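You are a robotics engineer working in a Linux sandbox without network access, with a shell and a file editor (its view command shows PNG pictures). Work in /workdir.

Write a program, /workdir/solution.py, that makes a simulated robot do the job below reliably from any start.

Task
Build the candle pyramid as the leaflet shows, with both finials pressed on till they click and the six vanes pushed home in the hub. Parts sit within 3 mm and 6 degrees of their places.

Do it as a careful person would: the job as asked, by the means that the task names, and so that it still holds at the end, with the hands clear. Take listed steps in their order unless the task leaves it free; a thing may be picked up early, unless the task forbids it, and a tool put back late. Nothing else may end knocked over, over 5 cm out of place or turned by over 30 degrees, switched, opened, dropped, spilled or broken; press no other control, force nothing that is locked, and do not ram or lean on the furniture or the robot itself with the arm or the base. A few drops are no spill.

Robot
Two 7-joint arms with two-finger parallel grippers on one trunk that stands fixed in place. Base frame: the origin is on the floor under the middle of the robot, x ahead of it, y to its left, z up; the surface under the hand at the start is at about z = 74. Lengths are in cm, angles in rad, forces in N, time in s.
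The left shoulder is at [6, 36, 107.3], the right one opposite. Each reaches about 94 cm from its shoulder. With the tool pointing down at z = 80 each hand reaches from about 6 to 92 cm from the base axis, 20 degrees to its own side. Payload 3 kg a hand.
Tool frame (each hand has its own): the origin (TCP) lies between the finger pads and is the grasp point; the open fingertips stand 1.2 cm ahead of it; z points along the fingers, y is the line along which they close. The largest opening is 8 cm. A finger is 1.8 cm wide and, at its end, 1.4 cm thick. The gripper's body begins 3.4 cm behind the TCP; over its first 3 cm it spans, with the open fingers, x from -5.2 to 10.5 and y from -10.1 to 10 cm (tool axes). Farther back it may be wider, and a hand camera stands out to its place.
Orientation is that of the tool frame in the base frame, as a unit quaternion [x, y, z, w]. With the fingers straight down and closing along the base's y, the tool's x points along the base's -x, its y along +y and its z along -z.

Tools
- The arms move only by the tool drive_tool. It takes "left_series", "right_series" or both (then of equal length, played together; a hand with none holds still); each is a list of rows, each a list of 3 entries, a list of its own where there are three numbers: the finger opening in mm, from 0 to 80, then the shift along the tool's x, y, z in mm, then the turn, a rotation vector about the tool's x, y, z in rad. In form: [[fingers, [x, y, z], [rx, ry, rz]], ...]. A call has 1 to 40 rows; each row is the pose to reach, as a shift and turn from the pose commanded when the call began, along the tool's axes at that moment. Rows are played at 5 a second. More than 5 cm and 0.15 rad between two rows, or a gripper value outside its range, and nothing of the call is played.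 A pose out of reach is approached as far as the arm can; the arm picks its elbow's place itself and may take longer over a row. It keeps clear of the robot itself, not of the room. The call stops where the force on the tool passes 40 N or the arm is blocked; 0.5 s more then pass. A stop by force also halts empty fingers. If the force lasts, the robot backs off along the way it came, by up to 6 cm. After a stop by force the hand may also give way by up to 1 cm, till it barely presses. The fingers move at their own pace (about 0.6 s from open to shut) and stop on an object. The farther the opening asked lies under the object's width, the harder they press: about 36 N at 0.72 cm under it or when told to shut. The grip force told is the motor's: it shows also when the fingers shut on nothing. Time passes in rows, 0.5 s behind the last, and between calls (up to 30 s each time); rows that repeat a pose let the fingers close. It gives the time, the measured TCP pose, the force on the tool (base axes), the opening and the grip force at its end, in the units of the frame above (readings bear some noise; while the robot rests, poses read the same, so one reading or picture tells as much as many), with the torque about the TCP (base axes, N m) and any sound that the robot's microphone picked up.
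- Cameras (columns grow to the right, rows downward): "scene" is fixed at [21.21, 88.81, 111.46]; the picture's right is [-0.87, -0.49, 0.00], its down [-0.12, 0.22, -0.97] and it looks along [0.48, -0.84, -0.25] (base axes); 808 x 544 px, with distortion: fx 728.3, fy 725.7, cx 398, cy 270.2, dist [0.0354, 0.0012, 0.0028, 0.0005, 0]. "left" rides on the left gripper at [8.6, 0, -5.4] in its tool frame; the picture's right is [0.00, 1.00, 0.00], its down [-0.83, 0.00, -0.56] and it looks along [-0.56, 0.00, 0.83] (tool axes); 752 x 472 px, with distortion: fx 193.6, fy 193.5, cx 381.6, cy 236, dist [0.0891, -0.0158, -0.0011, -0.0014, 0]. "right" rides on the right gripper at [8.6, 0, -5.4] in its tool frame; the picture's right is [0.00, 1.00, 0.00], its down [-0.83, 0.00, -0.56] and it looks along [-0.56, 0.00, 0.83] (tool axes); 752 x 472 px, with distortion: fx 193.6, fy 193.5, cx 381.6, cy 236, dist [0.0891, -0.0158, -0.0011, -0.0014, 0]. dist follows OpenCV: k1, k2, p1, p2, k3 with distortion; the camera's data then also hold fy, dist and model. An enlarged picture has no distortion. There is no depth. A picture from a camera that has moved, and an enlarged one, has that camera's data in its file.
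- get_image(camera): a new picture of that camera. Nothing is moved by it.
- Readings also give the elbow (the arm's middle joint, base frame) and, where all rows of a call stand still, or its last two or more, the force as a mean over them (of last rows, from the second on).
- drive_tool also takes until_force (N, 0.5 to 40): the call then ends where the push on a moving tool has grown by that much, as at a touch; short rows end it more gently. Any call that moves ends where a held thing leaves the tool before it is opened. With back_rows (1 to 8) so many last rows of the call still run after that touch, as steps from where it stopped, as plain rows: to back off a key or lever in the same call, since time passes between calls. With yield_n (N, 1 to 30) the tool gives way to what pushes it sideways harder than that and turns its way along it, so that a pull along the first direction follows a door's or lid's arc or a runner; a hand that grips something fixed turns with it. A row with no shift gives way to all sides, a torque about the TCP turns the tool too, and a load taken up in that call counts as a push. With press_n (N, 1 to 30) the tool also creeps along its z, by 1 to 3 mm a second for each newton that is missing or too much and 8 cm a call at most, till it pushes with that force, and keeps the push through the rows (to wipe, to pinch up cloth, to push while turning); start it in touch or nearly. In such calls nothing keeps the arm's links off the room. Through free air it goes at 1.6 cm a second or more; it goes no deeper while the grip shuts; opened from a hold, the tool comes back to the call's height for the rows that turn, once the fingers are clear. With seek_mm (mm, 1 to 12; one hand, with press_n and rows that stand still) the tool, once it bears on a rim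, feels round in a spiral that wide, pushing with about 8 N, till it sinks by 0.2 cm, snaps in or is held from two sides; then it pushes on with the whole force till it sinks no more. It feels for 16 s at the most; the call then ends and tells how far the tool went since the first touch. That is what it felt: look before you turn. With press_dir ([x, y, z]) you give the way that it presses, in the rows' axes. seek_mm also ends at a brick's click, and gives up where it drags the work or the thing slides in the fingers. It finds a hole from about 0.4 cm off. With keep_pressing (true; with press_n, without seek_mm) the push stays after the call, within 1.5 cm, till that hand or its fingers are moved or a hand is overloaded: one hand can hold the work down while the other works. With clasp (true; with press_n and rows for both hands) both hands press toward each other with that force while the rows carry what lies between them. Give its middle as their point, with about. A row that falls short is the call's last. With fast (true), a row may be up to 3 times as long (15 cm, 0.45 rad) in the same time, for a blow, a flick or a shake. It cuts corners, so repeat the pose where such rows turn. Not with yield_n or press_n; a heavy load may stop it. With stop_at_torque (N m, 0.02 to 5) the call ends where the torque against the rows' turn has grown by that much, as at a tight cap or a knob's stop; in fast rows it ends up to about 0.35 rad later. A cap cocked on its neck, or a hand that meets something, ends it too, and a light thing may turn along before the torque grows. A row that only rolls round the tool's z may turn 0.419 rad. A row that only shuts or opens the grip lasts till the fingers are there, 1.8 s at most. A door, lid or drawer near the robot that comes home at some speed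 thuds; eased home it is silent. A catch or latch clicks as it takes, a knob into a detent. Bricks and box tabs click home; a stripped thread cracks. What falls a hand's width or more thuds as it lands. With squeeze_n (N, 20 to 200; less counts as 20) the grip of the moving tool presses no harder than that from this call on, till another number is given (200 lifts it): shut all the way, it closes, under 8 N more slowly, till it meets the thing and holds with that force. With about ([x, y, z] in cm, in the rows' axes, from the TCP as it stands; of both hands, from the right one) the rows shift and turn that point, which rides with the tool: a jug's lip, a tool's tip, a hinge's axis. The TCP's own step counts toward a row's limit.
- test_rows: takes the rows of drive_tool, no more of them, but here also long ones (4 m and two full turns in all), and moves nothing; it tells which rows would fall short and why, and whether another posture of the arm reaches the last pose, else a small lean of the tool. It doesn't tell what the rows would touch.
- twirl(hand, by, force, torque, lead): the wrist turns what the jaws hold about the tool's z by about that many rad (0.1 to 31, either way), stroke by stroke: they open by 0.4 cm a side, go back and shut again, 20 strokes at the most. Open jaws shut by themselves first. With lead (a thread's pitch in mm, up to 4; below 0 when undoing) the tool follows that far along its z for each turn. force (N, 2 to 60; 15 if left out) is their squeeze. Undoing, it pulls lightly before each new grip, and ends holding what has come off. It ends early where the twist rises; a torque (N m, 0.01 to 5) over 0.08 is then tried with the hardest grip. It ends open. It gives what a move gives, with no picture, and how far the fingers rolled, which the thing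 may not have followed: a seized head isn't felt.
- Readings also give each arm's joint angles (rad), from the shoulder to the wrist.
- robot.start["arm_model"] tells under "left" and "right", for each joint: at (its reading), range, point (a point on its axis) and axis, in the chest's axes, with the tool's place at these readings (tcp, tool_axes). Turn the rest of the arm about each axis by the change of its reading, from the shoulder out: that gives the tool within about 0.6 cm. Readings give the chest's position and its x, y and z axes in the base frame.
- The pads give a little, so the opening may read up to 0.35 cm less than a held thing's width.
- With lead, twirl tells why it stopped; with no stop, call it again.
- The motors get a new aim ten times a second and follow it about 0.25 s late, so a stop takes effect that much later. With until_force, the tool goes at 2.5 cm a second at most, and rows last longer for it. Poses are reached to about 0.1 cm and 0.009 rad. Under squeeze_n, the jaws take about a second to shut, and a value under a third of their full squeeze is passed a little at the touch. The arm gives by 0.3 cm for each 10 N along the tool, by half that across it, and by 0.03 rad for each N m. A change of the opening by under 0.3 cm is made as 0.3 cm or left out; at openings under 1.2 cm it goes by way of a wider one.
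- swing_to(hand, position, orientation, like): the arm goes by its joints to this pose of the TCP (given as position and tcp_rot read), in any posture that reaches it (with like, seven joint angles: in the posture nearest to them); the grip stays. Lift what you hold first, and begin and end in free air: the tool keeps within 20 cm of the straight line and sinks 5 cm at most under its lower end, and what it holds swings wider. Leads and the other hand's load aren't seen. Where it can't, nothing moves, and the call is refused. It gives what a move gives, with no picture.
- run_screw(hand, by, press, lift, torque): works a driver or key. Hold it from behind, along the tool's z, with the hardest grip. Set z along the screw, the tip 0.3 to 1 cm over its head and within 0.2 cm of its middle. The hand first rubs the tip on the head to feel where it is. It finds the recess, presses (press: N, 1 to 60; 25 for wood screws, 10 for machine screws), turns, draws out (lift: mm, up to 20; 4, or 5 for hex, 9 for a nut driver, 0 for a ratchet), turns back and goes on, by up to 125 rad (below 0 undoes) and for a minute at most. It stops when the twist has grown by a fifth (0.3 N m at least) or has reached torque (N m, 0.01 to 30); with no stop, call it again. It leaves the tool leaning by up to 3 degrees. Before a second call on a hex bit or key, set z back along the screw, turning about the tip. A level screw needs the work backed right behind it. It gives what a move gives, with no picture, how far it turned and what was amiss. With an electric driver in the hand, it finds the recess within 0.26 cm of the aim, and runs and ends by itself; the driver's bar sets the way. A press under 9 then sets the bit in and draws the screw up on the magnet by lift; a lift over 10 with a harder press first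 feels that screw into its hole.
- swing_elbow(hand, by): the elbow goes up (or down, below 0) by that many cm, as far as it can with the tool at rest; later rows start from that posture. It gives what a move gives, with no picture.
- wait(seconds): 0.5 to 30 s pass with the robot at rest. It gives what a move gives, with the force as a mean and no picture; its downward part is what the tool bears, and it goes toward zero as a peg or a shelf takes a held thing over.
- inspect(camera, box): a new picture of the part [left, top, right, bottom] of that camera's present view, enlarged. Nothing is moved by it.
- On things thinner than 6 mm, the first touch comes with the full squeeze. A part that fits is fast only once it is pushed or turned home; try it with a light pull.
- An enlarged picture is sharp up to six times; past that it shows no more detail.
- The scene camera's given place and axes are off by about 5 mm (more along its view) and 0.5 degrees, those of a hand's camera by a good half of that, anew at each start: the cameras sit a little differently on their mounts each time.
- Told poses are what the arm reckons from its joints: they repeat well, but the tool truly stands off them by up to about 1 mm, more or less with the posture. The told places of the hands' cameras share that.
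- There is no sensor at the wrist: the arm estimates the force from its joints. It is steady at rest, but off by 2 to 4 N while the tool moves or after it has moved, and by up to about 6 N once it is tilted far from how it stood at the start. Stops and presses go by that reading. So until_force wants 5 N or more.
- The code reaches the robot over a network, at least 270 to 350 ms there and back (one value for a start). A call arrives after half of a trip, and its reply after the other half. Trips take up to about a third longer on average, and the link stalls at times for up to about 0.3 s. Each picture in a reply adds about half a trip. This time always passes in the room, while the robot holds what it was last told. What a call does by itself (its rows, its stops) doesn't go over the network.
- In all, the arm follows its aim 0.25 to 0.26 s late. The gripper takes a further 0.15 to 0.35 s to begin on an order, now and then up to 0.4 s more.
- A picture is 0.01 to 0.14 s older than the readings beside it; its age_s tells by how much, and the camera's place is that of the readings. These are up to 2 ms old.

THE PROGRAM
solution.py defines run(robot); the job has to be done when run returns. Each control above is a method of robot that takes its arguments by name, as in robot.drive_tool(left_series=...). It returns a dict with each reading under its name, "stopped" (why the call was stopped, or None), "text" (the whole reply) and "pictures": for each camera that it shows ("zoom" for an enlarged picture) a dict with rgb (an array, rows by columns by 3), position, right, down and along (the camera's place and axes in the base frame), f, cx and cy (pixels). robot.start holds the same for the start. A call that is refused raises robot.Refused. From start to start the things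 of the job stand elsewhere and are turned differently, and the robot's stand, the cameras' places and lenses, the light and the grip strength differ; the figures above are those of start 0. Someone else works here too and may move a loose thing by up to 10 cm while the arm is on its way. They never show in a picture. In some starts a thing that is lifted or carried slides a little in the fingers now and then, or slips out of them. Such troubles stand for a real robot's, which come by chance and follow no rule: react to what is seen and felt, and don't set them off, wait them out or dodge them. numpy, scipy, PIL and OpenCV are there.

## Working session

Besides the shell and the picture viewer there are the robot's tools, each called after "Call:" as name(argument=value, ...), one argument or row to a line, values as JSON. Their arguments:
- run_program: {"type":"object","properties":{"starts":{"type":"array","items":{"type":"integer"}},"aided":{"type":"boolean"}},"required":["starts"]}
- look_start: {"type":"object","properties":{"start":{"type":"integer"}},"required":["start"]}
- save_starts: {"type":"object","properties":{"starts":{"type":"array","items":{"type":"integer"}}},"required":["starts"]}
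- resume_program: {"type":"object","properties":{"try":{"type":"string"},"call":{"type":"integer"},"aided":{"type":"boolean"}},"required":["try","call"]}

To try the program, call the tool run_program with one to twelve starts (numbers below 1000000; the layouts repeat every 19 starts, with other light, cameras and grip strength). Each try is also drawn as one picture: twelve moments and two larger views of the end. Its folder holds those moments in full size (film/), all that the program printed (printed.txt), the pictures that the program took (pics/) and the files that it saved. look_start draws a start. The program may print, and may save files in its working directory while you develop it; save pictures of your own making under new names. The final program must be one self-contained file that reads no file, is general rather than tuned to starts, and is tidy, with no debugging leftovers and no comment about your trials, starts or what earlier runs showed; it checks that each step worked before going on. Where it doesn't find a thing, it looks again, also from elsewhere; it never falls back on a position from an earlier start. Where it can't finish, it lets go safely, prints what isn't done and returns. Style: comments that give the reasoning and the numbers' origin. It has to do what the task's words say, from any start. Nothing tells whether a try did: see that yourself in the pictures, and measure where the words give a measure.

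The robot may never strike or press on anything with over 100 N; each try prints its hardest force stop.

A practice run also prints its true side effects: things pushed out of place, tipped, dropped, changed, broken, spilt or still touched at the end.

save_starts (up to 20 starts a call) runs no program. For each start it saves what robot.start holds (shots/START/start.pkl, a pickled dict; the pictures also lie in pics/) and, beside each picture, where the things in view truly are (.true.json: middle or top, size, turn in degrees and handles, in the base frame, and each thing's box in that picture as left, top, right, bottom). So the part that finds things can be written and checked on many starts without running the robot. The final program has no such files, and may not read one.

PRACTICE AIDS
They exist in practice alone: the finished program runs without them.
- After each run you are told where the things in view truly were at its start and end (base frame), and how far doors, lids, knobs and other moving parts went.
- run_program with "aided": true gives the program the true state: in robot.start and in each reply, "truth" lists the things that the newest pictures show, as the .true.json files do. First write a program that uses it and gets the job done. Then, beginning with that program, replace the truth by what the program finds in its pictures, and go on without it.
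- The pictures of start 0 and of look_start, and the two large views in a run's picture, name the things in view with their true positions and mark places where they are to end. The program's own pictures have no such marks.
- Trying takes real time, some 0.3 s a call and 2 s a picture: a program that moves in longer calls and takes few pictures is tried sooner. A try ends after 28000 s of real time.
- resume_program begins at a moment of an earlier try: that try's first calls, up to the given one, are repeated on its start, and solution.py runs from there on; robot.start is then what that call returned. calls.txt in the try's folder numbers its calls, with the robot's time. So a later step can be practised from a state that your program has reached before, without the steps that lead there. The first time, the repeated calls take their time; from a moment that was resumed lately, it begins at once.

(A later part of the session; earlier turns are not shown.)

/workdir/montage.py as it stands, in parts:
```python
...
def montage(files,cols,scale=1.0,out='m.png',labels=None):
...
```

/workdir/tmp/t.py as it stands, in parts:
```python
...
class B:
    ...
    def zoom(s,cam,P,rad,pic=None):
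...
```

```bash
cd /workdir; cat lib0.py kin1.py dv.py montage.py
```

```text
import numpy as np, cv2, os, sys, time, pickle
from scipy.spatial.transform import Rotation as Ro
np.set_printoptions(precision=3,suppress=True,linewidth=200)
DOWN=np.array([[-1.,0,0],[0,1,0],[0,0,-1]])
def rot(axis,deg):
    a=np.array(axis,float) if not isinstance(axis,str) else np.eye(3)['xyz'.index(axis)]
    return Ro.from_rotvec(a/np.linalg.norm(a)*np.radians(deg)).as_matrix()
CAMP=np.array([8.6,0,-5.4]); CAMR=np.array([[0,1,0],[-.827,0,-.562],[-.562,0,.827]]).T
class B:
    def __init__(s,robot):
        s.r=robot; s.st=dict(robot.start); s.grip={h:s.st[h+'_finger_gap']*10 for h in('left','right')}
        s.log=[]
    def call(s,name,**k):
        r=getattr(s.r,name)(**k); s.st.update({a:b for a,b in r.items()}); 
        s.log.append((name,k,{a:(b if a!='pictures' else {c:{x:y for x,y in p.items() if x!='rgb'} for c,p in b.items()}) for a,b in r.items()}))
        pickle.dump(s.log,open('log.pkl','wb'))
        return r
    def pose(s,h): return np.array(s.st[h+'_position']),Ro.from_quat(s.st[h+'_tcp_rot']).as_matrix()
    def move(s,h,p=None,R=None,g=None,step=4.,hold=0,**k):
        p0,R0=s.pose(h)
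        p=p0 if p is None else np.array(p,float); R=R0 if R is None else R
        if g is not None: s.grip[h]=g
        d=R0.T@(p-p0); w=Ro.from_matrix(R0.T@R).as_rotvec()
        n=max(1,int(np.ceil(np.linalg.norm(d)/step)),int(np.ceil(np.linalg.norm(w)/.13)))
        rows=[[float(min(80,s.grip[h])),(d*10*i/n).tolist(),(w*i/n).tolist()] for i in list(range(1,n+1))+[n]*hold]
        r=s.call('drive_tool',**{h+'_series':rows},**k)
        if r['stopped']: print('STOP',r['stopped'])
        return r
    def cam_to(s,h,target,R,dist):
        c=np.array(target)-R@CAMR[:,2]*dist
        return s.move(h,c-R@CAMP,R)
    def zoom(s,cam,P,rad,pic=None):
        c=pic or s.r.start['pictures'][cam]
        if cam!='scene':
            p,R=s.pose(cam); pos=p+R@CAMP; Rc=R@CAMR
        else: pos=c['position']; Rc=np.stack([c['right'],c['down'],c['along']],1)
        q=Rc.T@(np.array(P)-pos); u=c['cx']+c['f']*q[0]/q[2]; v=c['cy']+c['f']*q[1]/q[2]
        H,W=c['rgb'].shape[:2]
        hh=max(c['f']*rad/q[2],H/12); hw=hh*W/H
        u=np.clip(u,hw,W-hw); v=np.clip(v,hh,H-hh)
        return s.call('inspect',camera=cam,box=[int(u-hw),int(v-hh),int(u+hw),int(v+hh)])['pictures']['zoom']
def _ry(a):
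    c,s,o=np.cos(a),np.sin(a),0*a
    return np.stack([c,o,s,o,o+1,o,-s,o,c],-1).reshape(np.shape(a)+(3,3))
def _rz(a):
    c,s,o=np.cos(a),np.sin(a),0*a
    return np.stack([c,-s,o,s,c,o,o,o,o+1],-1).reshape(np.shape(a)+(3,3))
LO=np.array([-2.86,-1.727,-2.86,.105,-2.86,-.575,-3.647]); HI=np.array([2.86,1.727,2.86,3.036,2.86,3.124,2.076])
SGN={'left':np.array([-1,1,-1,1,-1,1,-1]),'right':np.ones(7)}
SH={'left':np.array([6,36,107.3]),'right':np.array([6,-36,107.3])}
def ik(h,p,R,n=240):
    q7=np.linspace(LO[6],HI[6],n)*SGN[h][6]
    R6=R@_rz(-q7); W=p-SH[h]-R6@np.array([-8.8,0,20.7])
    a,b=np.hypot(8.25,31.6),np.hypot(8.25,38.4)
    with np.errstate(invalid='ignore'):
        q4=np.arccos(((W**2).sum(1)-a*a-b*b)/(2*a*b))+np.arctan2(8.25,31.6)+np.arctan2(8.25,38.4)
        w4=_ry(-q4)@np.array([8.25,0,31.6])+[-8.25,0,38.4]; w6=np.einsum('nji,nj->ni',R6,W)
        d=np.arccos(w4[:,2]/np.hypot(w6[:,0],w6[:,2])); ph=np.arctan2(-w6[:,0],w6[:,2])
    out=[]
    for q6 in (ph+d,ph-d):
        q6=(q6+1.5)%(2*np.pi)-1.5
        R5=R6@_ry(-q6); w5=np.einsum('nji,nj->ni',R5,W)
        q5=np.arctan2(-w5[:,1]/w4[:,0],w5[:,0]/w4[:,0]); R3=R5@_rz(-q5)@_ry(-q4)
        for s in (1,-1):
            out.append(np.c_[np.arctan2(s*R3[:,1,2],s*R3[:,0,2]),s*np.arccos(np.clip(R3[:,2,2],-1,1)),np.arctan2(s*R3[:,2,1],-s*R3[:,2,0]),q4,q5,q6,q7]*SGN[h])
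    q=np.vstack(out); return q[((q>LO+.05)&(q<HI-.05)).all(1)]
def fkn(h,q):
    q=np.atleast_2d(q)*SGN[h]
    R3=_rz(q[:,0])@_ry(q[:,1])@_rz(q[:,2]); E=SH[h]+R3@np.array([8.25,0,31.6]); R4=R3@_ry(q[:,3]); W=E+R4@np.array([-8.25,0,38.4])
    R6=R4@_rz(q[:,4])@_ry(q[:,5]); return W+R6@np.array([-8.8,0,20.7]),R6@_rz(q[:,6]),E,W
def best_q(h,p,R):
    q=ik(h,np.array(p,float),R)
    if not len(q): return None
    _,_,E,W=fkn(h,q); m=np.minimum(q-LO,HI-q)
    return q[np.argmin(-E[:,2]+.3*np.abs(E[:,1])+3*np.abs(q[:,2])+3*np.abs(q[:,0])+(10*np.maximum(0,.4-m)**2).sum(1)*10)]
def swing(b,h,p,R):
    q=best_q(h,p,R)
    if q is None: print('no ik',h,p); return
    t=b.st['time']
    try: r=b.call('swing_to',hand=h,position=list(map(float,p)),orientation=Ro.from_matrix(R).as_quat().tolist(),like=q.tolist())
    except b.r.Refused as e: print('refused',e); return
    print('swing',h,round(r['time']-t,1),q,np.array(r[h+'_joint angles'])-q,np.array(r[h+'_position'])-p,r['stopped'],[l[:150] for l in r['text'].split('\n') if not l.startswith(('left_','right_','chest','time','left joints','right joints'))])
    return r
def cam_swing(b,h,target,R,dist):
    return swing(b,h,np.array(target)-R@CAMR[:,2]*dist-R@CAMP,R)
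import numpy as np, cv2, json, glob, pickle
from scipy.spatial.transform import Rotation as Ro
from scipy.optimize import least_squares
np.set_printoptions(precision=3,suppress=True,linewidth=200)
def rv(w): return Ro.from_rotvec(w).as_matrix()
class V:
    def __init__(s,png):
        s.name=png; s.bgr=cv2.imread(png); j=json.load(open(png[:-4]+'.json')); s.j=j
        s.p=np.array(j['position']); R=np.array([j['right'],j['down'],j['along']]).T
        u,_,vt=np.linalg.svd(R); s.R=u@vt; s.f=j['f']; s.c=np.array([j['cx'],j['cy']])
        s.p0=s.p.copy(); s.R0=s.R.copy()
        s.img=cv2.GaussianBlur(s.bgr.astype(np.float32),(0,0),0.8)
    def proj(s,P,p=None,R=None):
        q=(np.atleast_2d(P)-(s.p if p is None else p))@(s.R if R is None else R); return s.c+s.f*q[:,:2]/q[:,2:]
    def ray(s,uv):
        uv=np.atleast_2d(uv); return np.c_[(uv-s.c)/s.f,np.ones(len(uv))]@s.R.T
    def back(s,uv,z):
        d=s.ray(uv); return s.p+d*((z-s.p[2])/d[:,2])[:,None]
    def edge(s,uv,n,rng,sig=None):
        t=np.arange(-rng-1,rng+1.01,.5); X=(uv[:,None]+n[:,None]*t[None,:,None]).astype(np.float32)
        S=cv2.remap(s.img,X[...,0],X[...,1],cv2.INTER_CUBIC,borderMode=cv2.BORDER_REPLICATE)
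        g=np.linalg.norm(S[:,2:]-S[:,:-2],axis=2); t=t[1:-1]
        w=g*np.exp(-.5*(t/(sig or rng))**2); w[:,0]=w[:,-1]=0
        w[:,1:-1]*=(g[:,1:-1]>=g[:,2:])&(g[:,1:-1]>=g[:,:-2])
        k=np.clip(w.argmax(1),1,len(t)-2); i=np.arange(len(k))
        a,b,c=g[i,k-1],g[i,k],g[i,k+1]; d=.5*(a-c)/np.minimum(a-2*b+c,-1e-6)
        H,W=s.img.shape[:2]
        ok=(w.max(1)>3)&(uv[:,0]>3)&(uv[:,0]<W-4)&(uv[:,1]>3)&(uv[:,1]<H-4)
        return t[k]+.5*np.clip(d,-1,1),ok,b
def draw(v,uv,col=(0,255,0),k=1,im=None):
    im=cv2.resize(v.bgr,None,fx=k,fy=k,interpolation=cv2.INTER_CUBIC) if im is None else im
    for u in uv:
        x,y=np.round((u+.5)*k-.5).astype(int)
        if 0<=x<im.shape[1] and 0<=y<im.shape[0]: im[y,x]=col
    return im
import sys,cv2,numpy as np
def montage(files,cols,scale=1.0,out='m.png',labels=None):
    ims=[cv2.imread(f) if isinstance(f,str) else f for f in files]
    ims=[cv2.resize(i,None,fx=scale,fy=scale,interpolation=cv2.INTER_AREA if scale<1 else cv2.INTER_CUBIC) for i in ims]
    h=max(i.shape[0] for i in ims); w=max(i.shape[1] for i in ims)
    rows=(len(ims)+cols-1)//cols
    M=np.zeros((rows*h,cols*w,3),np.uint8)
    for k,i in enumerate(ims):
        r,c=divmod(k,cols); M[r*h:r*h+i.shape[0],c*w:c*w+i.shape[1]]=i
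        if labels: cv2.putText(M,str(labels[k]),(c*w+5,r*h+20),0,0.6,(0,255,255),2)
    cv2.imwrite(out,M)
```

View /workdir/start0/pics/000_scene.png

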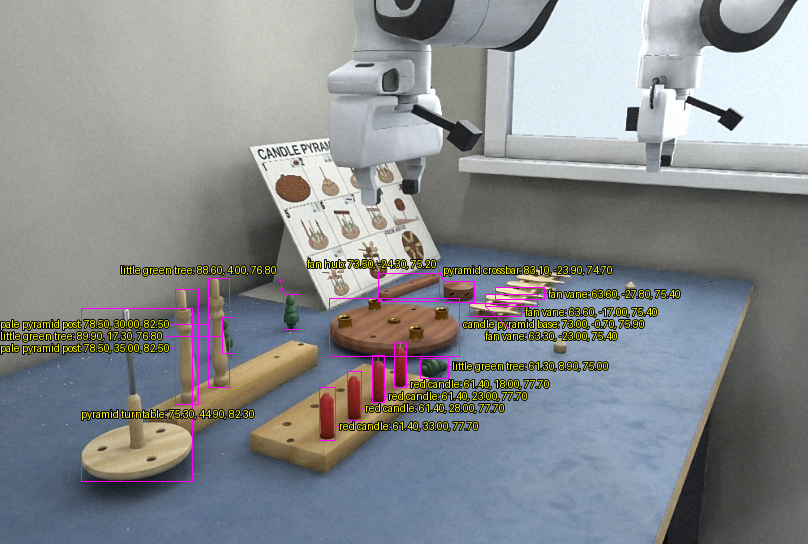

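```bash
cd /workdir; cat e5.py; ls runs; ls runs/007_start3 runs/007_start3/pics | head -80; cat shots/0/pics/000_scene.true.json | head -c 2500; ls shots/0 shots/0/pics
```

```text
def run(robot):
    b=B(robot)
    base=[t for t in robot.start['truth'] if 'base' in t['name']][0]
    C=np.array(base['centre'][:2]+[76.5])
    import io,contextlib
    with contextlib.redirect_stdout(io.StringIO()):
      swing(b,'right',[42,-30,108],DOWN)
      for h,s in (('left',1),('right',-1)):
        for x,y,z,yaw,t in [(40,28,105,0,0),(55,10,105,55,0),(68,28,104,0,0),(60,32,105,-70,0),(58,18,105,-175,0)]:
            swing(b,h,[x,s*y,z],rot('z',s*yaw)@rot('y',t)@DOWN)
            b.call('inspect',camera=h,box=[0,0,752,472])
            if False: b.zoom(h,C,9.5) if yaw!=-70 or 1 else 0
        if False:
            for az,tilt,d in [(0,0,24),(70,0,24),(-70,0,24),(0,25,26),(0,-12,26),(-140*s,0,26)]:
                cam_swing(b,h,C,rot('z',az)@rot('y',tilt)@DOWN,d); b.zoom(h,C,9.5)
        swing(b,h,[42,s*30,108],DOWN)
        if False:
            for box in ([170,285,370,411],[393,285,593,411]): b.call('inspect',camera=h,box=box)
            for g in (40,0):
                b.move(h,g=g,hold=5); b.call('inspect',camera=h,box=[281,285,481,411] if g==0 else [241,260,521,436])
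            b.move(h,g=80,hold=2)
002_start4
003_start0
004_start8
005_start3
006_start4
007_start13
007_start15
007_start16
007_start3
007_start6
007_start8
008_start0
008_start1
008_start10
008_start12
008_start14
008_start17
008_start18
008_start2
008_start4
008_start5
008_start7
008_start9
runs/007_start3:
calls.txt
film
film.png
log.pkl
pics
printed.txt
solution.py

runs/007_start3/pics:
000_left.json
000_left.png
000_right.json
000_right.png
000_scene.json
000_scene.png
003_zoom.json
003_zoom.png
004_zoom.json
004_zoom.png
007_zoom.json
007_zoom.png
008_zoom.json
008_zoom.png
010_zoom.json
010_zoom.png
011_zoom.json
011_zoom.png
014_zoom.json
014_zoom.png
015_zoom.json
015_zoom.png
017_zoom.json
017_zoom.png
018_zoom.json
018_zoom.png
022_zoom.json
022_zoom.png
024_zoom.json
024_zoom.png
027_zoom.json
027_zoom.png
029_zoom.json
029_zoom.png
032_zoom.json
032_zoom.png
035_zoom.json
035_zoom.png
037_zoom.json
037_zoom.png
038_zoom.json
038_zoom.png
041_zoom.json
041_zoom.png
043_zoom.json
043_zoom.png
047_zoom.json
047_zoom.png
048_zoom.json
048_zoom.png
050_zoom.json
050_zoom.png
052_zoom.json
052_zoom.png
054_zoom.json
054_zoom.png
055_zoom.json
055_zoom.png
058_zoom.json
058_zoom.png
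059_zoom.json
059_zoom.png
061_zoom.json
061_zoom.png
062_zoom.json
062_zoom.png
065_zoom.json
065_zoom.png
067_zoom.json
067_zoom.png
{"time_s": 0.0, "things": [{"name": "candle pyramid base", "centre": [73.0, -0.7, 75.9], "size": [19.0, 19.0, 3.8], "yaw": 95.0, "tilt": 0, "foot_top_z": [74.0, 77.8], "box": [329, 298, 459, 356]}, {"name": "pyramid turntable", "centre": [75.3, 44.9, 82.3], "size": [10.0, 10.0, 16.7], "yaw": -111.0, "tilt": 0, "foot_top_z": [74.0, 90.7], "box": [81, 308, 192, 481]}, {"name": "little green tree", "centre": [61.3, 8.9, 75.0], "size": [2.4, 2.4, 5.6], "yaw": 130.0, "tilt": 103, "foot_top_z": [72.9, 77.0], "box": [420, 358, 448, 378]}, {"name": "little green tree", "centre": [88.6, 4.0, 76.8], "size": [2.4, 2.4, 5.6], "yaw": 38.0, "tilt": 0, "foot_top_z": [74.0, 79.6], "box": [283, 294, 299, 329]}, {"name": "little green tree", "centre": [89.9, 17.3, 76.8], "size": [2.4, 2.4, 5.6], "yaw": 99.0, "tilt": 0, "foot_top_z": [74.0, 79.6], "box": [222, 317, 233, 353]}, {"name": "red candle", "centre": [61.4, 33.0, 77.7], "size": [1.4, 1.4, 5.8], "yaw": -90.0, "tilt": 0, "foot_top_z": [74.8, 80.6], "box": [319, 387, 335, 440]}, {"name": "red candle", "centre": [61.4, 28.0, 77.7], "size": [1.4, 1.4, 5.8], "yaw": -90.0, "tilt": 0, "foot_top_z": [74.8, 80.6], "box": [347, 371, 361, 420]}, {"name": "red candle", "centre": [61.4, 23.0, 77.7], "size": [1.4, 1.4, 5.8], "yaw": -90.0, "tilt": 0, "foot_top_z": [74.8, 80.6], "box": [372, 355, 384, 402]}, {"name": "red candle", "centre": [61.4, 18.0, 77.7], "size": [1.4, 1.4, 5.8], "yaw": -90.0, "tilt": 0, "foot_top_z": [74.8, 80.6], "box": [394, 342, 406, 387]}, {"name": "pale pyramid post", "centre": [78.5, 30.0, 82.5], "size": [1.8, 1.8, 14.1], "yaw": -90.0, "tilt": 0, "foot_top_z": [75.5, 89.6], "box": [208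, 278, 229, 387]}, {"name": "pale pyramid post", "centre": [78.5, 35.0, 82.5], "size": [1.8, 1.8, 14.1], "yaw": -90.0, "tilt": 0, "foot_top_z": [75.5, 89.6], "box": [175, 289, 198, 404]}, {"name": "pyramid crossbar", "centre": [83.1, -23.9, 74.7], "size": [16.6, 2.2, 1.4], "yaw": 81.0, "tilt": 0, "foot_top_z": [74.0, 75.4], "box": [378, 273, 439, 301]}, {"name": "fan hub", "centre": [73.5, -24.3, 75.2], "size": [5.3, 5.4, 2.4], "yaw": -92.0, "tilt": 0, "foot_top_z": [74.0, 76.4], "box": [443, 281, 474, 302]}, {"name": "fan vane", "centre": [63.6, -17.0, 75.4], "size": [9.0, 2.9, 0.3], "yaw": -6.0, "tilt": 0, "foot_top_z": [75.2, 75.5], "box": [469, 303, 521, 316]}, {"name": "fan vane", "centre": [63.3, -23.0, 75.4], "size": [9.0, 2.9, 0.3], "yaw": 0.0, "tilt": 0, "foot_top_z": [75.2, 75.5], "box": [485, 294, 537, 306]}, {"nshots/0:
pics
start.pkl

shots/0/pics:
000_left.json
000_left.png
000_left.true.json
000_right.json
000_right.png
000_right.true.json
000_scene.json
000_scene.png
000_scene.true.json
```

```bash
cd /workdir; python3 -c "
from montage import montage
import glob
f=sorted(glob.glob('runs/008_start0/pics/*zoom.png'))
montage(f[:6],2,1.0,'tmp/m.png',[x[-12:-9] for x in f[:6]])
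f=sorted(glob.glob('runs/007_start3/pics/*zoom.png'))
montage(f[16:20],2,1.0,'tmp/m2.png',[x[-12:-9] for x in f[16:20]])
import cv2;print(cv2.imread(f[16]).shape,cv2.imread(f[0]).shape)
"; cat runs/007_start3/pics/037_zoom.json
```

```text
(472, 752, 3) (472, 752, 3)
{"position": [33.34, 30.02, 113.4], "right": [0.0038, 1.0, 0.0047], "down": [0.8276, -0.0058, 0.5612], "along": [0.5612, 0.0017, -0.8277], "f": 758.4, "cx": 780.2, "cy": -178.8, "age_s": 0.016}
```

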